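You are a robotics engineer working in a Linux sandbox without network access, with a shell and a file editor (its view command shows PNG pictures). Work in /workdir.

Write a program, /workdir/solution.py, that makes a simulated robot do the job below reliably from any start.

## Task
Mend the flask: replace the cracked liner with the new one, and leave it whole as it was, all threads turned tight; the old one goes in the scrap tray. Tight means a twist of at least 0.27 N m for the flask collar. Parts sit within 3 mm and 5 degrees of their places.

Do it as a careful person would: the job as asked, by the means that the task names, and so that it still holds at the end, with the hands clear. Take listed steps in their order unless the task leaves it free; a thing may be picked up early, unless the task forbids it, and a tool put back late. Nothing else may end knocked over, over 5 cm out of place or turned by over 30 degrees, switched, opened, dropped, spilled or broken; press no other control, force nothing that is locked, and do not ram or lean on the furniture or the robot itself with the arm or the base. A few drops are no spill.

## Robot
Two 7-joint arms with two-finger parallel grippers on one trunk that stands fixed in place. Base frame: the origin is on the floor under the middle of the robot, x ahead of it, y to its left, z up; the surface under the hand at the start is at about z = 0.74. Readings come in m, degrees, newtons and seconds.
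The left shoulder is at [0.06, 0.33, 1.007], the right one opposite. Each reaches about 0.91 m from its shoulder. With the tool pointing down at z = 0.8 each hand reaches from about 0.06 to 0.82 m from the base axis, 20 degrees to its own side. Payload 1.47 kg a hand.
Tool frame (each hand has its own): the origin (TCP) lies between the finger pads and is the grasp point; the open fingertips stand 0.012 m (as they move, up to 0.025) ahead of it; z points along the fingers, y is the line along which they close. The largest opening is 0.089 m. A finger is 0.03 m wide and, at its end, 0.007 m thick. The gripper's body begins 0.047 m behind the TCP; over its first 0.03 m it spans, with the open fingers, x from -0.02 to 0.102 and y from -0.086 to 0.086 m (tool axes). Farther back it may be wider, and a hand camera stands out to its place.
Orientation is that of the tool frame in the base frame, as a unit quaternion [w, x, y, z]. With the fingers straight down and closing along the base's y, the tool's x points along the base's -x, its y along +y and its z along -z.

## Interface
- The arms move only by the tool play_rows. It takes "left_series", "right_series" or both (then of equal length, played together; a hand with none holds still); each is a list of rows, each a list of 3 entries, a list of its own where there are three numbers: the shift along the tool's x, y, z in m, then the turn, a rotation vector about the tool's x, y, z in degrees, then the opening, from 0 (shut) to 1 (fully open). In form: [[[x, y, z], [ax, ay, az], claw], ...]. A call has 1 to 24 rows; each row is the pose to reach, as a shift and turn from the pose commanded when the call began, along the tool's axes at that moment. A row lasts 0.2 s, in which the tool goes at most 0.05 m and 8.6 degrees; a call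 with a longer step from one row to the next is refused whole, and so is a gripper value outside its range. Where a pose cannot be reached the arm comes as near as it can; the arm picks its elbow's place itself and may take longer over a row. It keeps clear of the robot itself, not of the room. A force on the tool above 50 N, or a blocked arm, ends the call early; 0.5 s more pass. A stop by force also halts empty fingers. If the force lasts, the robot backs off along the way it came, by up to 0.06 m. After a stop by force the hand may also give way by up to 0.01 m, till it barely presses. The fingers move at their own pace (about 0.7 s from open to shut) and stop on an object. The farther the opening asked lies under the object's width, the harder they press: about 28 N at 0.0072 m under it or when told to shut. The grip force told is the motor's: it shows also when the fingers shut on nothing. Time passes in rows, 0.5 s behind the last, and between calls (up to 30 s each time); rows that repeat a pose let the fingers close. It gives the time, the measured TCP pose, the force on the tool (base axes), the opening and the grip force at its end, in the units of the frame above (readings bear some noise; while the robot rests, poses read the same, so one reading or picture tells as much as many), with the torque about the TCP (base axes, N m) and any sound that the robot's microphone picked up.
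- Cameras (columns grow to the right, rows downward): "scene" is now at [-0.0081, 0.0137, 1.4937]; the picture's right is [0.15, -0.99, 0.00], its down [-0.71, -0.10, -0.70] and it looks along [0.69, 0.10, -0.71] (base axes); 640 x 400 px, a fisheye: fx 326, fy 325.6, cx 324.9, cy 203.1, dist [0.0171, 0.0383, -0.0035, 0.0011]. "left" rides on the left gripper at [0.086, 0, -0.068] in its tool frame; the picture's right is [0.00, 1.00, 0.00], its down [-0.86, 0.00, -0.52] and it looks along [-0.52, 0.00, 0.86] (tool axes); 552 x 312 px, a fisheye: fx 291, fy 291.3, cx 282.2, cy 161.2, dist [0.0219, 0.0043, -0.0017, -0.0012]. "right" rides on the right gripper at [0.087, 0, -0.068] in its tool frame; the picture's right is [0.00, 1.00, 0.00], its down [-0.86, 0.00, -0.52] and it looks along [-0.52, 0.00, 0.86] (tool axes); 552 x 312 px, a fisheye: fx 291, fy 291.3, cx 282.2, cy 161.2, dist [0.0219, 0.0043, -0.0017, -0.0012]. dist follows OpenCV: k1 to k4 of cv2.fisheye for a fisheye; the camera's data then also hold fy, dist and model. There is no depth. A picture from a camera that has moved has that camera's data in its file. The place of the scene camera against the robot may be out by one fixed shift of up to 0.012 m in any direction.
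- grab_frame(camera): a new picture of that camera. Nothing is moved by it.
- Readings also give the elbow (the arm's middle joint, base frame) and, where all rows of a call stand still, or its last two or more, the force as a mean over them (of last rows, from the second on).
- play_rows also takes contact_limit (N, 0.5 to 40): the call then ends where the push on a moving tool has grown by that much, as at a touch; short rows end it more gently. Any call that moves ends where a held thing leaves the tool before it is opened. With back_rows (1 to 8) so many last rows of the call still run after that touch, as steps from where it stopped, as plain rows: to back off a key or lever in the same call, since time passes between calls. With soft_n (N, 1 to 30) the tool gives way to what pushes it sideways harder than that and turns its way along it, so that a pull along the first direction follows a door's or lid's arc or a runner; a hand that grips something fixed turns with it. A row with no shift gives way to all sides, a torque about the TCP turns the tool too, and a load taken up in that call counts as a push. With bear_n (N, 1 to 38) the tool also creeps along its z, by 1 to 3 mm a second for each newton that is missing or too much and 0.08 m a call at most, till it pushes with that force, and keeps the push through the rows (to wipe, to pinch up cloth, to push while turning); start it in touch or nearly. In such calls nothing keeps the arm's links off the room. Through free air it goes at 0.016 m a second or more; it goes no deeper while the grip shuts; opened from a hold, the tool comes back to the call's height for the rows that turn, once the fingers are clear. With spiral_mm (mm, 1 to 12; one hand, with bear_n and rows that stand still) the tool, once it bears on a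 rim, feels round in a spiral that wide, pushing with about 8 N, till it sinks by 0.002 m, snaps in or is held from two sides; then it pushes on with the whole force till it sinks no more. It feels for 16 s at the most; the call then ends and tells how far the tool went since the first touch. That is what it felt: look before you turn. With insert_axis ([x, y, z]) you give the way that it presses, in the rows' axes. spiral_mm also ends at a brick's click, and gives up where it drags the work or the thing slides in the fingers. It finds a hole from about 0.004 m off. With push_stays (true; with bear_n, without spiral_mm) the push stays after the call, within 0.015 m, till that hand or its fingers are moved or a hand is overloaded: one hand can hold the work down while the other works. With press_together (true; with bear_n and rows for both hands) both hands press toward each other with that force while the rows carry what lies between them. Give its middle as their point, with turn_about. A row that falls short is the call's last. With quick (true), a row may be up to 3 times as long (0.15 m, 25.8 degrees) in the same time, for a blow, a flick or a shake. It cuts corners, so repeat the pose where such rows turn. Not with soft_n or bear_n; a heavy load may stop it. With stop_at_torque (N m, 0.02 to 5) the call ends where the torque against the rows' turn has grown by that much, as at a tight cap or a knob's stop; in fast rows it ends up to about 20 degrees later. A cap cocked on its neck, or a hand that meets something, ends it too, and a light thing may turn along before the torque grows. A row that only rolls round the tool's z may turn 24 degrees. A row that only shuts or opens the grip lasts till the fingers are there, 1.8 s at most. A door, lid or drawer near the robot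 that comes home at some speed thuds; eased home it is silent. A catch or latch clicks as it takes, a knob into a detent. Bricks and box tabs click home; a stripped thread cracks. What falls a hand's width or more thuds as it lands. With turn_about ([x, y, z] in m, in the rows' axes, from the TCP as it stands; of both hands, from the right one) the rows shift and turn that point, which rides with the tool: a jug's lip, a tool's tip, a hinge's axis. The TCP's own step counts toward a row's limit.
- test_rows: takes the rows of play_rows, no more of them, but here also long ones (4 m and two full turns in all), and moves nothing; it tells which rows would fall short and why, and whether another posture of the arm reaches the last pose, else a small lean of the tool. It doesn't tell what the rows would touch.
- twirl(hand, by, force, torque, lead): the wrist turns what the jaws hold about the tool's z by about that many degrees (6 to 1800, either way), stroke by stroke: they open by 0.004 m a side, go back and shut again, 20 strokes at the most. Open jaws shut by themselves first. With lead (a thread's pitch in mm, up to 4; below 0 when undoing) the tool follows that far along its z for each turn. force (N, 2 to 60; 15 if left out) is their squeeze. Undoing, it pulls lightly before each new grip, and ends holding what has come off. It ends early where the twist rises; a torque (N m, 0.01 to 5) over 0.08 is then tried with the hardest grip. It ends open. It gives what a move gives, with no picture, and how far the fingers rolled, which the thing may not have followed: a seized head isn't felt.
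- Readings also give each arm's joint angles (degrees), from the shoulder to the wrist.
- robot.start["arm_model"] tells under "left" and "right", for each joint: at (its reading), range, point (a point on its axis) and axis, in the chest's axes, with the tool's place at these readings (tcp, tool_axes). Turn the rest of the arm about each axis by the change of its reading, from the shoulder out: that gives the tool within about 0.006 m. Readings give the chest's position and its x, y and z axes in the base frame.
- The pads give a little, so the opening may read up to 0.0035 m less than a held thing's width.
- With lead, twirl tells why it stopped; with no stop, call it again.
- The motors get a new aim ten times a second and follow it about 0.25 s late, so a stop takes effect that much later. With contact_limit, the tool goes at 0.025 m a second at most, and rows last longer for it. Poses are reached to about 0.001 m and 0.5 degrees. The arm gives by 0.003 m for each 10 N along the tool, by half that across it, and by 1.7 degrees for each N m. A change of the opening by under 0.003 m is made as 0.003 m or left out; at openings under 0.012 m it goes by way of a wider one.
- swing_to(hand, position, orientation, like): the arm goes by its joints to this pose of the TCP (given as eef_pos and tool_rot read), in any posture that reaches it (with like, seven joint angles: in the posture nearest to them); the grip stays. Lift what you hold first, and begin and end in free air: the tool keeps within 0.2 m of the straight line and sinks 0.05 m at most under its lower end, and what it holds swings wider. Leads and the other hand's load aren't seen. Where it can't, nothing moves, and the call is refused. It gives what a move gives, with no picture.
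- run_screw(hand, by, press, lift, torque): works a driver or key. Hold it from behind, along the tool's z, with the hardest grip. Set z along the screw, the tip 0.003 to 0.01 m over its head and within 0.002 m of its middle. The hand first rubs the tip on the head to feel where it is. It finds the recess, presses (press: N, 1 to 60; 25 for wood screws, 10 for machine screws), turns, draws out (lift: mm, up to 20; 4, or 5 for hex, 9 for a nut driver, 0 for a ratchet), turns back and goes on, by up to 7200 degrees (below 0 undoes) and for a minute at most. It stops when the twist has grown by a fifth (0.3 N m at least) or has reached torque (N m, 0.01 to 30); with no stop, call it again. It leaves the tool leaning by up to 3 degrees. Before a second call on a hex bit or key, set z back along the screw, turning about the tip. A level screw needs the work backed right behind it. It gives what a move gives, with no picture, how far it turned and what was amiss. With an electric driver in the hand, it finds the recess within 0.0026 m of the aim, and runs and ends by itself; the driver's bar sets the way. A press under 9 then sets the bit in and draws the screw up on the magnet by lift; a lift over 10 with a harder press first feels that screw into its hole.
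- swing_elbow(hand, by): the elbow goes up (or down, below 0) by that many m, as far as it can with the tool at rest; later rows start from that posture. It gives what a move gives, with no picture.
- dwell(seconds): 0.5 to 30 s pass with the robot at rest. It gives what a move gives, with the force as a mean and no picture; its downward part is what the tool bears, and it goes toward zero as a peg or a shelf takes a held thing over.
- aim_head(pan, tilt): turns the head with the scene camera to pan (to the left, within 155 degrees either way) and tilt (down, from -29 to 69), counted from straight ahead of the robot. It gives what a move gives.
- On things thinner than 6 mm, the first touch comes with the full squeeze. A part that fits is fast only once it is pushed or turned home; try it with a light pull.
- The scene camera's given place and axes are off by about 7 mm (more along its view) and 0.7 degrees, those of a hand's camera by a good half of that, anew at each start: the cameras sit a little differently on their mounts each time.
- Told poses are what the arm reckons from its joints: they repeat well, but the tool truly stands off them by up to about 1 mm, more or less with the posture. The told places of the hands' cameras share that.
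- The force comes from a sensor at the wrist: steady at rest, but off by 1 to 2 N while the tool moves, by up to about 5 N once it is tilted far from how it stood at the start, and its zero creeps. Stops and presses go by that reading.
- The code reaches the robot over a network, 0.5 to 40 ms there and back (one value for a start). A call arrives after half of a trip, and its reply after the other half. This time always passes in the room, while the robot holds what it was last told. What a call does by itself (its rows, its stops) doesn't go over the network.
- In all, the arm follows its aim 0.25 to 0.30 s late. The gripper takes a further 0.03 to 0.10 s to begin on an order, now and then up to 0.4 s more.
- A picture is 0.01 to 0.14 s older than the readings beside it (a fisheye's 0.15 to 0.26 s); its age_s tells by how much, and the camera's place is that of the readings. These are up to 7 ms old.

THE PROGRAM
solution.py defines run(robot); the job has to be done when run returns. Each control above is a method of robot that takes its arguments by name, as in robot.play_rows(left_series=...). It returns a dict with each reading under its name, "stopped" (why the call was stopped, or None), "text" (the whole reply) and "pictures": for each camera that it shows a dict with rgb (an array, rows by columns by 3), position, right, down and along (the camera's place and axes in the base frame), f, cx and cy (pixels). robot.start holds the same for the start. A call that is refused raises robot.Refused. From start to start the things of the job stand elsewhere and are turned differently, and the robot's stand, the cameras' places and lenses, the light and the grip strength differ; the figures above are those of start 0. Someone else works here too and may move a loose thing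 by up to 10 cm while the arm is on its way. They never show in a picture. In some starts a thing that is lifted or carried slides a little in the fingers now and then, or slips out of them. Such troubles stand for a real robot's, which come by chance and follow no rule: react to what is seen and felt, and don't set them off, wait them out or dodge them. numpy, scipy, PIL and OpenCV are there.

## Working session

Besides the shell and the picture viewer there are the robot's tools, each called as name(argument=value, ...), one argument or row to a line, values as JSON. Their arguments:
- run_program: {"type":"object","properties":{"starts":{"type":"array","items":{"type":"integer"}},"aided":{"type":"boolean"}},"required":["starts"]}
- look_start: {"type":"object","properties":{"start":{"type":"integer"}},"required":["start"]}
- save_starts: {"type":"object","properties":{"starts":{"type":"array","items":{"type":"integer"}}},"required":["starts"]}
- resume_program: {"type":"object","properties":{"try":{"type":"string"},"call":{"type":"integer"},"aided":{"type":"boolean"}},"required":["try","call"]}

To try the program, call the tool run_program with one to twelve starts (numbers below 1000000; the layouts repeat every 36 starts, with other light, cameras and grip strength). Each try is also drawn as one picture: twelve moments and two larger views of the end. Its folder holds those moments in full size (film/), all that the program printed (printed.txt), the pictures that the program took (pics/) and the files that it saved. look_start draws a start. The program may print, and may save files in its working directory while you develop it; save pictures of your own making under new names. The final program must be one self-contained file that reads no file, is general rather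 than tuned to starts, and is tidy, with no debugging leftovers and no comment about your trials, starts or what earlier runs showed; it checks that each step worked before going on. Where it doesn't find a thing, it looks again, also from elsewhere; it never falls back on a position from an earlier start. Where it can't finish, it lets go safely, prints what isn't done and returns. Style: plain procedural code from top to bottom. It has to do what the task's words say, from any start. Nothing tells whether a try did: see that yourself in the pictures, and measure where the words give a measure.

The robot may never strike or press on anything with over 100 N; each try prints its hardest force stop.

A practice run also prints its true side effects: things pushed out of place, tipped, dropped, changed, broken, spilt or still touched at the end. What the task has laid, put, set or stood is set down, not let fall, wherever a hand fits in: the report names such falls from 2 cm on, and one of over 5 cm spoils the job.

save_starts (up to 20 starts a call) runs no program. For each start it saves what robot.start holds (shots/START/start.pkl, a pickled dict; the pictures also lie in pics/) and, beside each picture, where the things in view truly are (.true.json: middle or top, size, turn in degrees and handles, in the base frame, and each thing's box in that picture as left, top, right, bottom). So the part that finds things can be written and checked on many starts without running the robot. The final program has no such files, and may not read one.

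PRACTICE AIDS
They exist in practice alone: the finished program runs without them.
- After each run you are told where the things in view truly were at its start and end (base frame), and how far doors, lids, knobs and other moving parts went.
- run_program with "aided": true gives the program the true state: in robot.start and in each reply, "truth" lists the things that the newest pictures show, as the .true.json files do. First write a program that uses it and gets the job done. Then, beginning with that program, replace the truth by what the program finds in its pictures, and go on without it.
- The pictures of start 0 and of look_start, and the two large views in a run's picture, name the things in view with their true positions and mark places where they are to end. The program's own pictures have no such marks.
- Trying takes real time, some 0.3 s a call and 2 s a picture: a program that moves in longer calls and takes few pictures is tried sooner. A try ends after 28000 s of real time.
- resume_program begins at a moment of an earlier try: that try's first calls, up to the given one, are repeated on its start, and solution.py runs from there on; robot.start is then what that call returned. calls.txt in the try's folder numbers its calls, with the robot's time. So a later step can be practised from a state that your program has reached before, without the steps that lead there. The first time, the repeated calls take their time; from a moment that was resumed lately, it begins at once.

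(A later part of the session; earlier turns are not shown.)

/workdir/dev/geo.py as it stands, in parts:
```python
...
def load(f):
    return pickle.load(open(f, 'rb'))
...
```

```bash
cd /workdir && ls && ls dev runs && cat dev/lib0.py && cat dev/geo.py && cat runs/015_start0/printed.txt
```

```text
dev
pics
runs
shots
solution.py
start0
tmp
dev:
e1.py
e10.py
e2.py
e3.py
e4.py
e5.py
e6.py
e7.py
e8.py
e9.py
geo.py
lib0.py

runs:
002_start1
005_start0
006_start9
007_start0
008_start0
009_start0
010_start0
011_start0
012_start0
013_start0
013_start15
013_start4
013_start51
014_start37
014_start38
014_start39
014_start41
014_start42
014_start43
014_start44
014_start45
014_start46
014_start47
014_start48
014_start49
015_start0
import numpy as np, cv2, pickle, os
from scipy.spatial.transform import Rotation as Rot
np.set_printoptions(precision=4, suppress=True, linewidth=200)
S = {}
def note(r):
    S['r'] = r
    return r
def pose(h):
    r = S['r']; w, x, y, z = r[h + '_tool_rot']
    return np.array(r[h + '_eef_pos'], float), Rot.from_quat([x, y, z, w]).as_matrix()
def frame(z, x):
    z = np.array(z, float); z /= np.linalg.norm(z)
    x = np.array(x, float); x = x - z * (x @ z); x /= np.linalg.norm(x)
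    return np.column_stack([x, np.cross(z, x), z])
def down(az):
    a = np.radians(az)
    return frame([0, 0, -1], [np.cos(a), np.sin(a), 0])
def quat(R):
    x, y, z, w = Rot.from_matrix(R).as_quat()
    return [float(w), float(x), float(y), float(z)]
def rows_to(h, p, R, claw, step=0.04, astep=7.5, n=None, hold=0):
    p0, R0 = pose(h)
    d = R0.T @ (np.array(p) - p0); rv = Rot.from_matrix(R0.T @ R).as_rotvec(degrees=True)
    if n is None: n = int(max(1, np.ceil(np.linalg.norm(d) / step), np.ceil(np.linalg.norm(rv) / astep)))
    rows = [[(d * k / n).tolist(), (rv * k / n).tolist(), claw] for k in range(1, n + 1)]
    return rows + [rows[-1]] * hold
def move(h, p, R=None, claw=None, step=0.04, astep=7.5, hold=0, **kw):
    if R is None: R = pose(h)[1]
    if claw is None: claw = S[h]
    S[h] = claw
    while True:
        rows = rows_to(h, p, R, claw, step, astep, hold=hold)
        r = note(S['robot'].play_rows(**{h + '_series': rows[:24]}, **kw))
        if r['stopped']: print('STOP', r['stopped'])
        if len(rows) <= 24 or r['stopped']: break
    return r
def swing(h, p, R, **kw):
    return note(S['robot'].swing_to(hand=h, position=[float(v) for v in p], orientation=quat(R), **kw))
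def shot(cam, name):
    r = S['robot'].grab_frame(camera=cam)
    pic = r['pictures'][cam]
    pickle.dump(dict(pic=pic, r={k: v for k, v in S['r'].items() if k != 'pictures'}, truth=r.get('truth')), open(name + '.pkl', 'wb'))
    cv2.imwrite(name + '.png', pic['rgb'][:, :, ::-1])
    return r
def truth(r):
    t = r.get('truth')
    if isinstance(t, dict): t = t.get('things', t)
    return t
def init(robot):
    S['robot'] = robot; S['r'] = robot.start
    for h in ('left', 'right'):
        S[h] = 1.0 if robot.start[h + '_gripper_force'] < 1 else 0.0
CAM = np.array([0.086, 0, -0.068]); ALONG = np.array([-0.516, 0, 0.857])
def view(target, dist, az, el):
    """tool pose with the camera looking at target from azimuth az, elevation el; camera below the tool when el is small"""
    a, e = np.radians(az), np.radians(el)
    u = np.array([np.cos(a) * np.cos(e), np.sin(a) * np.cos(e), np.sin(e)])
    along = -u
    return along, np.array(target) + dist * u
def cam_pose(target, dist, az, el, flip=False):
    along, c = view(target, dist, az, el)
    a = np.radians(az)
    side = np.array([np.sin(a), -np.cos(a), 0.0]) * (-1 if flip else 1)
    dn = np.cross(along, side)
    B = np.column_stack([side, dn, along])
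    T = np.column_stack([[0, 1, 0], np.cross(ALONG, [0, 1, 0]), ALONG])
    R = Rot.from_matrix(B @ T.T).as_matrix()
    return c - R @ CAM, R
def show(h, tag=''):
    r = S['r']
    print(tag, 't', r['t'], h, r[h + '_eef_pos'], r[h + '_tool_rot'], 'F', r[h + '_force'], 'T', r[h + '_wrist_torque'], 'w', r[h + '_gripper_width'], r[h + '_gripper_force'], 'q', r[h + '_joint angles'], 'stop', r['stopped'])
def side(az, tilt=0.0):
    """hand coming from azimuth az, camera on top"""
    a, t = np.radians(az), np.radians(tilt)
    return frame([-np.cos(a) * np.cos(t), -np.sin(a) * np.cos(t), -np.sin(t)], [0, 0, 1])
def grip(h, claw, n=1):
    S[h] = claw
    return note(S['robot'].play_rows(**{h + '_series': [[[0, 0, 0], [0, 0, 0], claw]] * n}))
def dwell(s=0.5):
    return note(S['robot'].dwell(seconds=s))
def tr(r=None):
    r = r or S['r']
    for t in r.get('truth') or []:
        if any(k in t['name'] for k in ('flask', 'liner', 'ring', 'seal', 'stopper', 'gasket')) and 'leaflet' not in t['name']:
            print('   ', t['name'], t.get('centre'), t.get('size'), t.get('yaw'), t.get('tilt'), t.get('foot_top_z'), {k: v for k, v in t.items() if k not in ('name', 'centre', 'size', 'yaw', 'tilt', 'foot_top_z')})
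def extra(r=None):
    r = r or S['r']
    keys = ('t:', 'left_', 'right_', 'chest', 'head pan')
    print('   TEXT', [l for l in r['text'].split('\n') if not l.startswith(keys)])
def fshow(tag=''):
    r = S['r']
    print(tag, 't', r['t'], 'L', r['left_eef_pos'], 'F', r['left_force'], 'T', r['left_wrist_torque'], 'w', r['left_gripper_width'], r['left_gripper_force'], 'q7', r['left_joint angles'][6], '| R F', r['right_force'], 'T', r['right_wrist_torque'])
    x = [l for l in r['text'].split('\n') if not l.startswith(('t:', 'left', 'right', 'chest', 'head pan'))]
    if x: print('      ', x)
def only(r, *names):
    for t in r.get('truth') or []:
        if any(k in t['name'] for k in names):
            print('   ', t['name'], t.get('centre'), t.get('size'), t.get('yaw'), t.get('tilt'), t.get('foot_top_z'))
AIM = {}
def go(h, p, R=None, claw=None, step=0.04, astep=7.5, hold=0, **kw):
    p0, R0 = AIM[h]; p = np.array(p, float)
    if R is None: R = R0
    if claw is None: claw = S[h]
    S[h] = claw
    rv = Rot.from_matrix(R0.T @ R).as_rotvec(degrees=True); d = R0.T @ (p - p0)
    n = int(max(1, np.ceil(np.linalg.norm(d) / step - 1e-6), np.ceil(np.linalg.norm(rv) / astep)))
    m = min(n, 24 - hold)
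    rows = [[(d * k / n).tolist(), (rv * k / n).tolist(), claw] for k in range(1, m + 1)]
    r = note(S['robot'].play_rows(**{h + '_series': rows + [rows[-1]] * hold}, **kw))
    if r['stopped']:
        f = (pose(h)[0] - p0) @ (p - p0) / max((p - p0) @ (p - p0), 1e-12)
    else: f = m / n
    AIM[h] = (p0 + f * (p - p0), R0 @ Rot.from_rotvec(rv * f, degrees=True).as_matrix())
    if m < n and not r['stopped']: return go(h, p, R, claw, step, astep, hold, **kw)
    return r
def sw(h, p, R, like):
    swing(h, p, R, like=like); AIM[h] = (np.array(p, float), R)
def err(h):
    p, R = pose(h)
    return np.round((p - AIM[h][0]) * 1000, 1), np.round(Rot.from_matrix(R @ AIM[h][1].T).as_rotvec(degrees=True), 2)
def fs(tag=''):
    r = S['r']
    x = [l[:90] for l in r['text'].split('\n') if not l.startswith(('t:', 'left', 'right', 'chest', 'head pan'))]
    print(tag, 'L', r['left_eef_pos'], 'F', r['left_force'], 'Tz', r['left_wrist_torque'][2], 'w', r['left_gripper_width'], r['left_gripper_force'], '| R', r['right_eef_pos'][2], r['right_force'][2], x or '')
import numpy as np, cv2, pickle
from scipy.spatial.transform import Rotation as Rot
np.set_printoptions(precision=4, suppress=True, linewidth=200)
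def axes(pic): return np.array([pic['right'], pic['down'], pic['along']], float)
def project(pic, P):
    c = (np.asarray(P, float) - pic['position']) @ axes(pic).T
    r = np.hypot(c[..., 0], c[..., 1]) + 1e-12
    t = np.arctan2(r, c[..., 2]); k = pic['dist']; t2 = t * t
    d = t * (1 + t2 * (k[0] + t2 * (k[1] + t2 * (k[2] + t2 * k[3])))) / r
    return np.stack([pic['cx'] + pic['f'] * d * c[..., 0], pic['cy'] + pic['fy'] * d * c[..., 1]], -1)
def rays(pic, uv):
    uv = np.asarray(uv, float)
    x = (uv[..., 0] - pic['cx']) / pic['f']; y = (uv[..., 1] - pic['cy']) / pic['fy']
    d = np.hypot(x, y) + 1e-12; t = d.copy(); k = pic['dist']
    for _ in range(8):
        t2 = t * t; t = d / (1 + t2 * (k[0] + t2 * (k[1] + t2 * (k[2] + t2 * k[3]))))
    s = np.sin(t) / d
    return np.stack([x * s, y * s, np.cos(t)], -1) @ axes(pic)
def load(f):
    return pickle.load(open(f, 'rb'))
def axial(pic, c, rr=0.06, z0=0.73, z1=0.98, res=0.00025):
    """picture on the vertical plane through c that faces the camera"""
    d = np.array([c[0], c[1]]) - pic['position'][:2]; d /= np.linalg.norm(d)
    s = np.array([d[1], -d[0], 0])
    u = np.arange(-rr, rr, res); z = np.arange(z1, z0, -res)
    P = np.array([c[0], c[1], 0]) + u[None, :, None] * s + z[:, None, None] * np.array([0, 0, 1.0])
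    uv = project(pic, P).astype(np.float32)
    im = cv2.remap(pic['rgb'][:, :, ::-1], uv[..., 0], uv[..., 1], cv2.INTER_CUBIC)
    for k in np.arange(-0.1, 0.1001, 0.01):
        x = int(round((k + rr) / res)); im[::4, x:x + 1] = (0, 255, 0) if 0 <= x < im.shape[1] else 0
    for k in np.arange(np.ceil(z0 * 100), z1 * 100):
        y = int(round((z1 - k / 100) / res)); im[y:y + 1, ::4] = (0, 255, 0); cv2.putText(im, '%d' % k, (0, y), 0, 0.4, (255, 0, 0))
    return im
def plan(pic, c, z, rr=0.06, res=0.00025, grid=True):
    u = np.arange(-rr, rr, res)
    P = np.stack(np.broadcast_arrays(c[0] - u[:, None], c[1] - u[None, :], z), -1)
    uv = project(pic, P).astype(np.float32)
    im = cv2.remap(pic['rgb'][:, :, ::-1], uv[..., 0], uv[..., 1], cv2.INTER_CUBIC)
    if grid:
        for k in np.arange(-0.2, 0.2001, 0.01):
            x = int(round((k + rr) / res))
            if 0 <= x < im.shape[1]: im[::4, x] = im[x, ::4] = (0, 255, 0) if abs(k) > 1e-6 else (0, 0, 255)
    return im
AM = load('/workdir/shots/0/start.pkl')['arm_model']
CH = np.array([0, 0, 1.007])
def fk(h, q, links=False):
    m = AM[h]; R = np.eye(3); t = np.zeros(3); pts = []; ax = []
    for i in range(7):
        a = np.array(m['axis'][i]); a = a / np.linalg.norm(a); p = np.array(m['point'][i])
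        pts.append(R @ p + t + CH); ax.append(R @ a)
        Q = Rot.from_rotvec(a * np.radians(q[i] - m['at'][i])).as_matrix()
        t = t + R @ (p - Q @ p); R = R @ Q
    out = R @ np.array(m['tcp']) + t + CH, R @ Rot.from_matrix(np.array(m['tool_axes']).T).as_matrix()
    return out + (np.array(pts), np.array(ax)) if links else out
def ik(h, p, R, q0, it=100):
    q = np.array(q0, float); lo, hi = np.array(AM[h]['range']).T
    for _ in range(it):
        pp, RR, pts, ax = fk(h, q, True)
        e = np.r_[p - pp, 0.3 * Rot.from_matrix(R @ RR.T).as_rotvec()]
        if np.linalg.norm(e) < 2e-4: break
        J = np.vstack([np.cross(ax, pp - pts).T, 0.3 * ax.T])
        dq = J.T @ np.linalg.solve(J @ J.T + 1e-4 * np.eye(6), e)
        dq *= min(1, 0.3 / np.abs(dq).max())
        q = np.clip(q + np.degrees(dq), lo + 2, hi - 2)
    return q, np.linalg.norm(e)
liner down L [0.4592, 0.0805, 0.9276] F [-0.6, -0.3, -0.6] Tz 0.0 w 0.0329 27.8 | R 0.8201 -1.9 ['stopped in row 17 (left hand): the force on the tool changed by as much as was asked; the ']
[67.5, -0.8, -35.3, 113.9, -0.5, 66.8, -77.5] (array([-0.5,  0.2, -0.6]), array([0.03, 0.16, 0.05]))
[0.05, 0, 0] (array([-0.6, -0.6,  0.2]), array([ 0.  ,  0.  , -0.11])) (array([0.1, 0. , 0. ]), array([0.09, 0.07, 0.05]))
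[0, 0.05, 0] (array([0.2, 0.4, 0.4]), array([0.09, 0.07, 0.05])) (array([0.1, 0.3, 0.3]), array([0.09, 0.07, 0.05]))
[0, 0, 0.05] (array([0.4, 0.2, 0.5]), array([0.09, 0.07, 0.05])) (array([0.4, 0.3, 0.6]), array([0.09, 0.07, 0.05]))
[-0.05, 0, 0] (array([ 0.5, -0.2,  0.6]), array([0.03, 0.16, 0.05])) (array([ 0. , -0.2,  0.4]), array([0.03, 0.16, 0.05]))
[0.002, 0, 0] (array([-0.1, -0.1,  0.3]), array([0.03, 0.16, 0.05])) (array([0. , 0.1, 0.2]), array([0.03, 0.16, 0.05]))
at ring L [0.3822, 0.1791, 0.7747] F [-0.8, 1.5, 1.8] Tz 0.01 w 0.0556 0.3 | R 0.8199 -3.0 ['stopped in row 1 (left hand): the force on the tool changed by as much as was asked (hand ']
ask 0.0435 L [0.3822, 0.1788, 0.7748] F [-0.1, -0.1, 0.7] Tz 0.0 w 0.0437 0.1 | R 0.82 -2.7 
ask 0.0420 L [0.3826, 0.1788, 0.7754] F [-0.6, -0.3, 2.0] Tz -0.01 w 0.0416 0.5 | R 0.82 -2.8 
ask 0.0400 L [0.3833, 0.1787, 0.7758] F [-0.6, 0.8, 4.6] Tz -0.01 w 0.0395 0.4 | R 0.82 -2.7 
ask 0.0370 L [0.3834, 0.1786, 0.7762] F [0.1, -0.8, 1.1] Tz -0.01 w 0.0364 0.1 | R 0.82 -2.8 
 L [0.3825, 0.1788, 0.8006] F [-0.1, -0.4, -0.1] Tz 0.0 w 0.0416 0.0 | R 0.82 -3.2 
    neck seal [0.382, 0.179, 0.746] [0.045, 0.043, 0.012] -105.0 0 [0.74, 0.752]
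    neck seal [0.382, 0.179, 0.746] [0.045, 0.043, 0.012] -105.0 0 [0.74, 0.752]
    cracked liner [0.46, 0.08, 0.837] [0.066, 0.066, 0.178] -103.0 0 [0.748, 0.927]
(array([ 0. , -0.1,  0. ]), array([ 0.13, -0.09,  0.04]))
ring down L [0.4592, 0.0807, 0.9251] F [-0.1, 0.1, -0.4] Tz 0.02 w 0.0416 0.0 | R 0.82 -2.8 
    neck seal [0.382, 0.179, 0.746] [0.045, 0.043, 0.012] -105.0 0 [0.74, 0.752]
    neck seal [0.382, 0.179, 0.746] [0.045, 0.043, 0.012] -105.0 0 [0.74, 0.752]
    cracked liner [0.46, 0.08, 0.837] [0.066, 0.066, 0.178] -103.0 0 [0.748, 0.927]
collar L [0.421, 0.2799, 0.818] F [-0.1, -0.3, -0.5] Tz -0.01 w 0.0486 28.0 | R 0.82 -3.0 
 L [0.4593, 0.0816, 0.9703] F [-0.5, -0.1, -0.6] Tz 0.01 w 0.0483 27.1 | R 0.8199 -2.6 
collar down L [0.4592, 0.081, 0.9566] F [-0.3, 0.1, 0.4] Tz 0.0 w 0.0483 26.4 | R 0.8199 -3.0 ['stopped in row 18 (left hand): the force on the tool changed by as much as was asked; the ']
    flask shell [0.464, 0.102, 0.808] [0.13, 0.086, 0.136] -102.0 0 [0.74, 0.877]
    neck seal [0.382, 0.179, 0.746] [0.045, 0.043, 0.012] -105.0 0 [0.74, 0.752]
    flask collar [0.46, 0.081, 0.914] [0.083, 0.082, 0.072] 72.0 0 [0.878, 0.95]
    cracked liner [0.46, 0.08, 0.837] [0.066, 0.066, 0.178] -102.0 0 [0.748, 0.927]
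```

```bash
cd /workdir && for f in dev/e5.py dev/e6.py dev/e7.py dev/e8.py dev/e9.py dev/e10.py; do echo "#### $f"; cat $f; done; cat tmp/mont.py
```

```text
#### dev/e5.py
def run(robot):
    init(robot)
    Z = np.array([0, 0, 1.0]); W = np.array([0.4595, 0.0797, 0])
    move('left', W + Z * 0.960, down(180), claw=0.7); fshow()
    grip('left', 0.0); dwell(); fshow()
    for k in range(8):
        move('left', W + Z * (0.960 + 0.0015 * (k + 1)), hold=2); fshow()
    move('left', W + Z * 1.0, contact_limit=25); fshow()
    dwell(); fshow()
    only(shot('left', 'l1'), 'stop', 'liner', 'ring')
    move('left', [0.54, 0.32, 1.0]);
    move('left', [0.54, 0.32, 0.81]); shot('left', 'l2')
    move('left', [0.54, 0.32, 0.785], contact_limit=3); fshow()
    grip('left', 0.7)
    move('left', [0.54, 0.32, 0.86], claw=1.0); only(shot('left', 'l3'), 'stop')
    move('left', [0.54, 0.32, 1.02]);
    move('left', W + Z * 1.0); only(shot('left', 'l4'), '')
    move('left', W + Z * 0.941, claw=0.75); fshow()
    grip('left', 0.0); dwell(); fshow()
    for k in range(4):
        note(robot.play_rows(left_series=[[[0, 0, 0], [0, 0, -1.5], 0]] * 3)); fshow('turn')
    only(shot('left', 'l5'), 'collar', 'shell')
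    r = note(robot.twirl(hand='left', by=-900, force=25, lead=-3)); fshow('twirl'); print(r['text'])
    only(shot('left', 'l6'), 'collar', 'shell')
#### dev/e6.py
def run(robot):
    init(robot)
    Z = np.array([0, 0, 1.0]); W = np.array([0.4595, 0.0797, 0])
    fshow()
    p, R = pose('right'); move('right', p - Z * 0.004); dwell(); fshow(); show('right')
    only(shot('left', 'l0'), 'collar', 'shell')
    p, R = pose('left'); move('left', W + Z * 0.949, R, claw=0.75)
    grip('left', 0.0); dwell(); fshow()
    for k in range(3):
        note(robot.play_rows(left_series=[[[0, 0, -0.003 * 20 * i / 360], [0, 0, -20 * i], 0] for i in (1, 2, 2)])); fshow('turn')
        only(shot('left', 'l1'), 'collar', 'shell')
    r = note(robot.twirl(hand='left', by=-900, force=25, lead=-3)); fshow('twirl'); show('right')
    only(shot('left', 'l6'), 'collar', 'shell')
#### dev/e7.py
def run(robot):
    init(robot)
    Z = np.array([0, 0, 1.0]); W = np.array([0.4595, 0.0807, 0])
    fshow()
    p, R = pose('left')
    move('left', p + Z * 0.075, contact_limit=4); fshow(); dwell(); fshow()
    only(shot('left', 'l0'), '')
    for k in range(1):
        note(robot.play_rows(left_series=[[[0, 0, 0], [0, 0, 22.9 * i], 0] for i in range(1, 13)])); fshow('turn')
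    move('left', [0.42, 0.28, 1.03], down(180))
    move('left', [0.42, 0.28, 0.84]); shot('left', 'l1')
    move('left', [0.42, 0.28, 0.815], contact_limit=3, step=0.002); fshow()
    grip('left', 0.8)
    move('left', [0.42, 0.28, 0.89], claw=1.0); only(shot('left', 'l2'), 'collar')
    move('left', [0.42, 0.28, 1.0])
    move('left', W + Z * 0.98); only(shot('left', 'l3'), '')
    move('left', W + Z * 0.94); only(shot('left', 'l4'), 'seal', 'ring')
    p, Rl = cam_pose(W + Z * 0.915, 0.13, 130, 15)
    move('left', W + Z * 1.0)
    move('left', p, Rl); show('left')
    shot('left', 'l5')
    move('left', W + Z * 1.0, down(180))
    shot('right', 'r1')
#### dev/e8.py
def run(robot):
    init(robot)
    Z = np.array([0, 0, 1.0]); W = np.array([0.459, 0.0805, 0])
    swing('left', W + Z * 1.0, down(200), like=[60, -10, -10, 100, 0, 90, -120]); show('left')
    move('left', W + Z * 0.921, claw=0.62); fshow()
    for w in (0.050, 0.046, 0.042, 0.038, 0.0):
        grip('left', w / 0.0889); dwell(); fshow('ask %.3f' % w)
    shot('left', 'l0'); shot('right', 'r0')
    for k in range(6):
        move('left', W + Z * (0.921 + 0.003 * (k + 1)), hold=2); fshow()
    move('left', W + Z * 0.97); only(shot('left', 'l1'), 'seal', 'cracked')
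    move('left', [0.38, 0.18, 0.97]); move('left', [0.38, 0.18, 0.79]); only(shot('left', 'l2'), 'seal')
    move('left', [0.38, 0.18, 0.762], contact_limit=3, step=0.002); fshow()
    grip('left', 0.7)
    move('left', [0.38, 0.18, 0.83], claw=1.0); only(shot('left', 'l3'), 'seal')
    move('left', [0.38, 0.18, 0.99]); move('left', W + Z * 0.99); move('left', W + Z * 0.96); shot('left', 'l4')
    move('left', W + Z * 0.927, claw=0.55); grip('left', 0.0); dwell(); fshow()
    for k in range(3):
        move('left', W + Z * (0.927 + 0.003 * (k + 1)), hold=2); fshow()
    move('left', W + Z * 1.0, contact_limit=6); fshow(); shot('right', 'r1')
    move('left', W + Z * 1.075, contact_limit=6); dwell(); fshow(); shot('right', 'r2'); only(shot('left', 'l5'), 'cracked')
    show('left')
#### dev/e9.py
def run(robot):
    init(robot)
    def sw(h, p, R, like):
        try: swing(h, p, R, like=like)
        except robot.Refused as e: print('refused', h, p, e)
    sw('left', [0.22, 0.68, 1.15], down(335), [-65, -20, 0, 110, 0, 90, -90])
    sw('right', [0.30, -0.55, 1.15], down(137), [-40, -20, 0, 110, 0, 90, -170])
    note(robot.aim_head(pan=12, tilt=52))
    shot('scene', 's1')
    sw('left', [0.52, 0.38, 1.12], frame([0.5, 0, -0.866], [0, 0, 1]), [0, -10, 0, 110, 0, 50, 0])
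    shot('left', 'l1')
    sw('right', [0.46, -0.12, 1.06], side(215, 30), [40, -20, 0, 150, 0, 0, 0])
    shot('right', 'r1')
    print(S['r']['left_joint angles'], S['r']['right_joint angles'])
#### dev/e10.py
def run(robot):
    init(robot)
    Z = np.array([0, 0, 1.0]); W = np.array([0.459, 0.0807, 0])
    AIM['left'] = pose('left'); AIM['right'] = pose('right')
    go('left', W + Z * 0.94); go('left', W + Z * 0.92, step=0.001, contact_limit=4); fs('liner down')
    grip('left', 0.8); go('left', W + Z * 1.0)
    sw('left', W + Z * 0.99, down(250), [40, -10, -10, 110, 0, 70, -80]); print(S['r']['left_joint angles'], err('left'))
    for d in ([0.05, 0, 0], [0, 0.05, 0], [0, 0, 0.05], [-0.05, 0, 0], [0.002, 0, 0]):
        go('left', W + Z * 0.99 + d); go('left', W + Z * 0.99); a = err('left'); dwell(); print(d, a, err('left'))
    P = np.array([0.382, 0.179, 0])
    go('left', P + Z * 0.99); go('left', P + Z * 0.80, down(200), claw=0.62); go('left', P + Z * 0.7655, contact_limit=4); fs('at ring')
    for w in (0.0435, 0.042, 0.040, 0.037):
        grip('left', 0.05 / 0.0889); grip('left', w / 0.0889); dwell(); fs('ask %.4f' % w)
    grip('left', 0.05 / 0.0889); grip('left', 0.042 / 0.0889); dwell()
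    go('left', P + Z * 0.80); fs(); only(shot('left', 'l1'), 'seal')
    go('left', P + Z * 0.99); go('left', W + Z * 0.99); go('left', W + Z * 0.957, hold=2); only(shot('left', 'l2'), 'seal', 'crack'); print(err('left'))
    go('left', W + Z * 0.925, step=0.0015, contact_limit=2); fs('ring down'); only(shot('left', 'l3'), 'seal')
    grip('left', 0.7); go('left', W + Z * 0.98); only(shot('left', 'l4'), 'seal', 'crack')
    C = np.array([0.421, 0.28, 0])
    go('left', W + Z * 1.0); go('left', C + Z * 1.0, down(230)); go('left', C + Z * 0.818); grip('left', 0); fs('collar')
    go('left', C + Z * 1.03); go('left', W + Z * 1.03); go('left', W + Z * 0.97, contact_limit=4); fs()
    go('left', W + Z * 0.94, step=0.001, contact_limit=4); fs('collar down'); only(shot('left', 'l5'), 'collar', 'shell', 'seal', 'crack')
import sys,cv2,numpy as np
# usage: mont.py out cols scale files...
out,cols,sc=sys.argv[1],int(sys.argv[2]),float(sys.argv[3])
ims=[]
for f in sys.argv[4:]:
    im=cv2.imread(f)
    if im is None: print('missing',f); continue
    im=cv2.resize(im,None,fx=sc,fy=sc,interpolation=cv2.INTER_CUBIC if sc>1 else cv2.INTER_AREA)
    cv2.putText(im,'/'.join(f.split('/')[-2:])[-36:],(4,14),0,0.45,(0,255,255),1)
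    ims.append(im)
h=max(i.shape[0] for i in ims); w=max(i.shape[1] for i in ims)
W=np.zeros((h*((len(ims)+cols-1)//cols),w*cols,3),np.uint8)
for k,i in enumerate(ims): W[k//cols*h:k//cols*h+i.shape[0],k%cols*w:k%cols*w+i.shape[1]]=i
cv2.imwrite(out,W)
```

```bash
cd /workdir && grep -n "hand " runs/015_start0/calls.txt | tail -12 | cut -c1-400; ls runs/015_start0 runs/015_start0/pics | head -40; python3 tmp/mont.py tmp/m.png 2 1.4 runs/014_start37/s1.png runs/014_start37/l1.png runs/014_start37/r1.png runs/014_start42/s1.png
```

```text
runs/015_start0:
calls.txt
film
film.png
l1.pkl
l1.png
l2.pkl
l2.png
l3.pkl
l3.png
l4.pkl
l4.png
l5.pkl
l5.png
pics
printed.txt
solution.py

runs/015_start0/pics:
196_left.json
196_left.png
239_left.json
239_left.png
243_left.json
243_left.png
246_left.json
246_left.png
249_left.json
249_left.png
259_left.json
259_left.png
```

View /workdir/tmp/m.png

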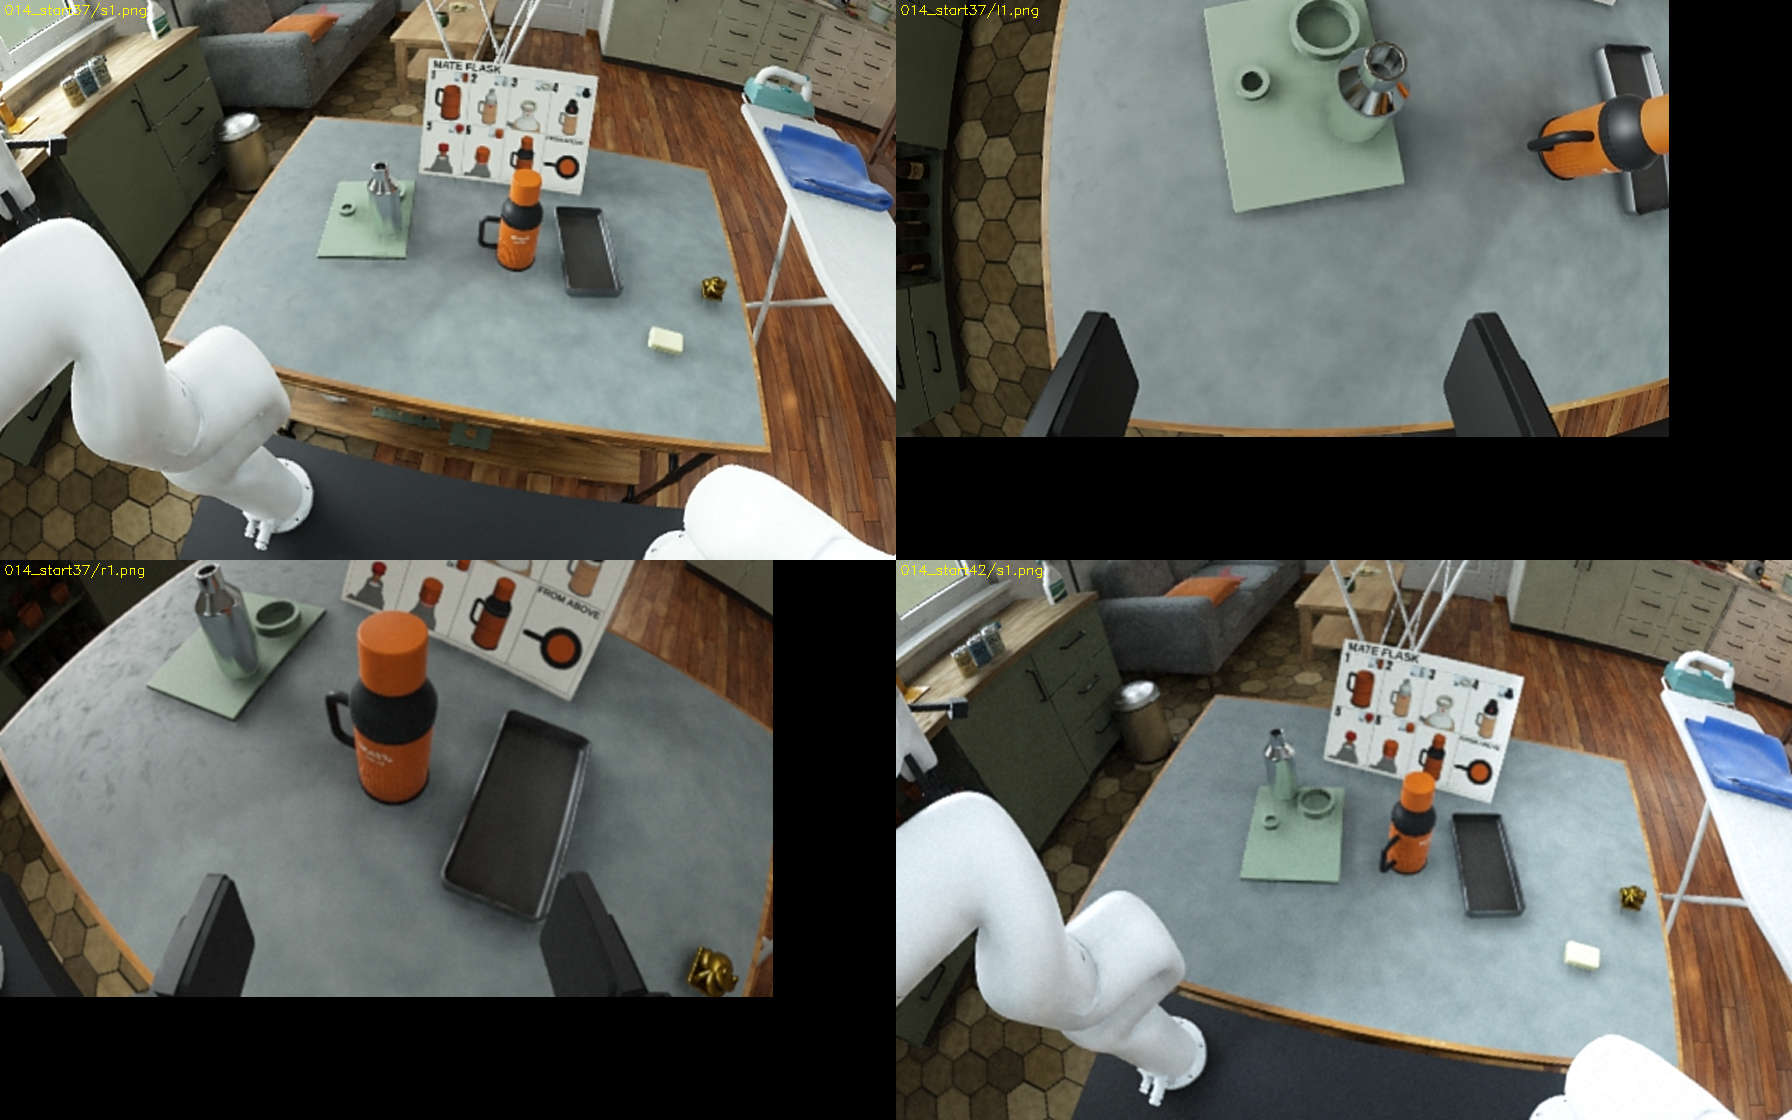

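```bash
cd /workdir && tail -40 runs/015_start0/calls.txt | cut -c1-260; python3 - <<'E'
import pickle
d=pickle.load(open('runs/015_start0/l1.pkl','rb'))
print(d['r']['text'])
print(d['truth'])
E
python3 tmp/mont.py tmp/m.png 3 1.2 runs/015_start0/l[1-5].png
```

```text
182 290.4 s play_rows
183 291.4 s dwell
184 292.9 s play_rows
185 294.8 s play_rows
186 296.7 s play_rows
187 297.7 s play_rows
188 298.6 s play_rows
189 299.6 s dwell
190 300.5 s play_rows
191 301.4 s play_rows
192 302.4 s dwell
193 303.4 s play_rows
194 304.3 s play_rows
195 305.3 s dwell
196 306.6 s play_rows
197 307.6 s play_rows
198 308.6 s dwell
199 309.5 s play_rows
200 310.4 s play_rows
201 311.4 s dwell
202 312.2 s play_rows
203 312.2 s grab_frame
204 313.7 s play_rows
205 315.8 s play_rows
206 317.7 s play_rows
207 317.7 s grab_frame
208 322.6 s play_rows
209 322.6 s grab_frame
210 323.6 s play_rows
211 324.5 s play_rows
212 324.5 s grab_frame
213 325.3 s play_rows
214 327.0 s play_rows
215 328.5 s play_rows
216 330.1 s play_rows
217 331.9 s play_rows
218 334.4 s play_rows
219 337.3 s play_rows
220 341.3 s play_rows
221 341.3 s grab_frame
t: 312.2
left_eef_pos: [0.3825, 0.1788, 0.8006]
left_tool_rot: [0.002, -0.173, 0.985, 0.001]
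left_force: [-0.1, -0.4, -0.1]
left_wrist_torque: [0.05, -0.02, 0.0]
left_gripper_width: 0.0416
left_gripper_force: 0.0
left_joint angles: [78.8, -4.6, -54.6, 152.0, -7.7, 30.8, -129.2]
left_elbow: [0.103, 0.3318, 1.302]
right_eef_pos: [0.4596, 0.0805, 0.82]
right_tool_rot: [-0.243, 0.663, 0.24, 0.667]
right_force: [-1.4, -0.8, -3.2]
right_wrist_torque: [-0.02, 0.02, -0.02]
right_gripper_width: 0.0794
right_gripper_force: 27.5
right_joint angles: [152.5, -77.8, -120.5, 137.0, 155.0, 73.0, 121.3]
right_elbow: [0.3401, -0.4249, 1.0431]
left joints allow a turn about the tool's z of: [80.0, -300.0]
chest position: [-0.0, -0.0002, 1.0071]
chest axes: [[1.0, 0.0, 0.0], [0.0, 1.0, 0.0], [0.0, 0.0, 1.0]]
head pan, tilt: [8.3, 45.6]
[{'name': 'flask shell', 'centre': [0.464, 0.102, 0.808], 'size': [0.13, 0.086, 0.136], 'yaw': -102.0, 'tilt': 0, 'foot_top_z': [0.74, 0.877]}, {'name': 'new liner', 'centre': [0.713, 0.392, 0.838], 'size': [0.066, 0.066, 0.178], 'yaw': 49.0, 'tilt': 0, 'foot_top_z': [0.749, 0.927]}, {'name': 'neck seal', 'centre': [0.382, 0.179, 0.746], 'size': [0.045, 0.043, 0.012], 'yaw': -105.0, 'tilt': 0, 'foot_top_z': [0.74, 0.752]}, {'name': 'stopper', 'centre': [0.54, 0.32, 0.768], 'size': [0.04, 0.04, 0.038], 'yaw': -102.0, 'tilt': 0, 'foot_top_z': [0.749, 0.787]}, {'name': 'flask cup', 'centre': [0.545, 0.248, 0.772], 'size': [0.057, 0.056, 0.046], 'yaw': -101.0, 'tilt': 0, 'foot_top_z': [0.749, 0.795]}, {'name': 'flask collar', 'centre': [0.421, 0.28, 0.776], 'size': [0.083, 0.082, 0.072], 'yaw': 75.0, 'tilt': 0, 'foot_top_z': [0.74, 0.812]}, {'name': 'cracked liner', 'centre': [0.46, 0.08, 0.837], 'size': [0.066, 0.066, 0.178], 'yaw': -103.0, 'tilt': 0, 'foot_top_z': [0.748, 0.927]}, {'name': 'scrap tray', 'top': [0.67, -0.165, 0.744], 'size': [0.112, 0.242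], 'yaw': -97.0}, {'name': 'flask board', 'centre': [0.626, 0.314, 0.754], 'size': [0.2, 0.26, 0.029], 'yaw': -75.0, 'tilt': 0, 'foot_top_z': [0.74, 0.769]}, {'name': 'scrap tray', 'centre': [0.67, -0.165, 0.755], 'size': [0.12, 0.25, 0.03], 'yaw': -97.0, 'tilt': 0, 'foot_top_z': [0.74, 0.77]}]
```

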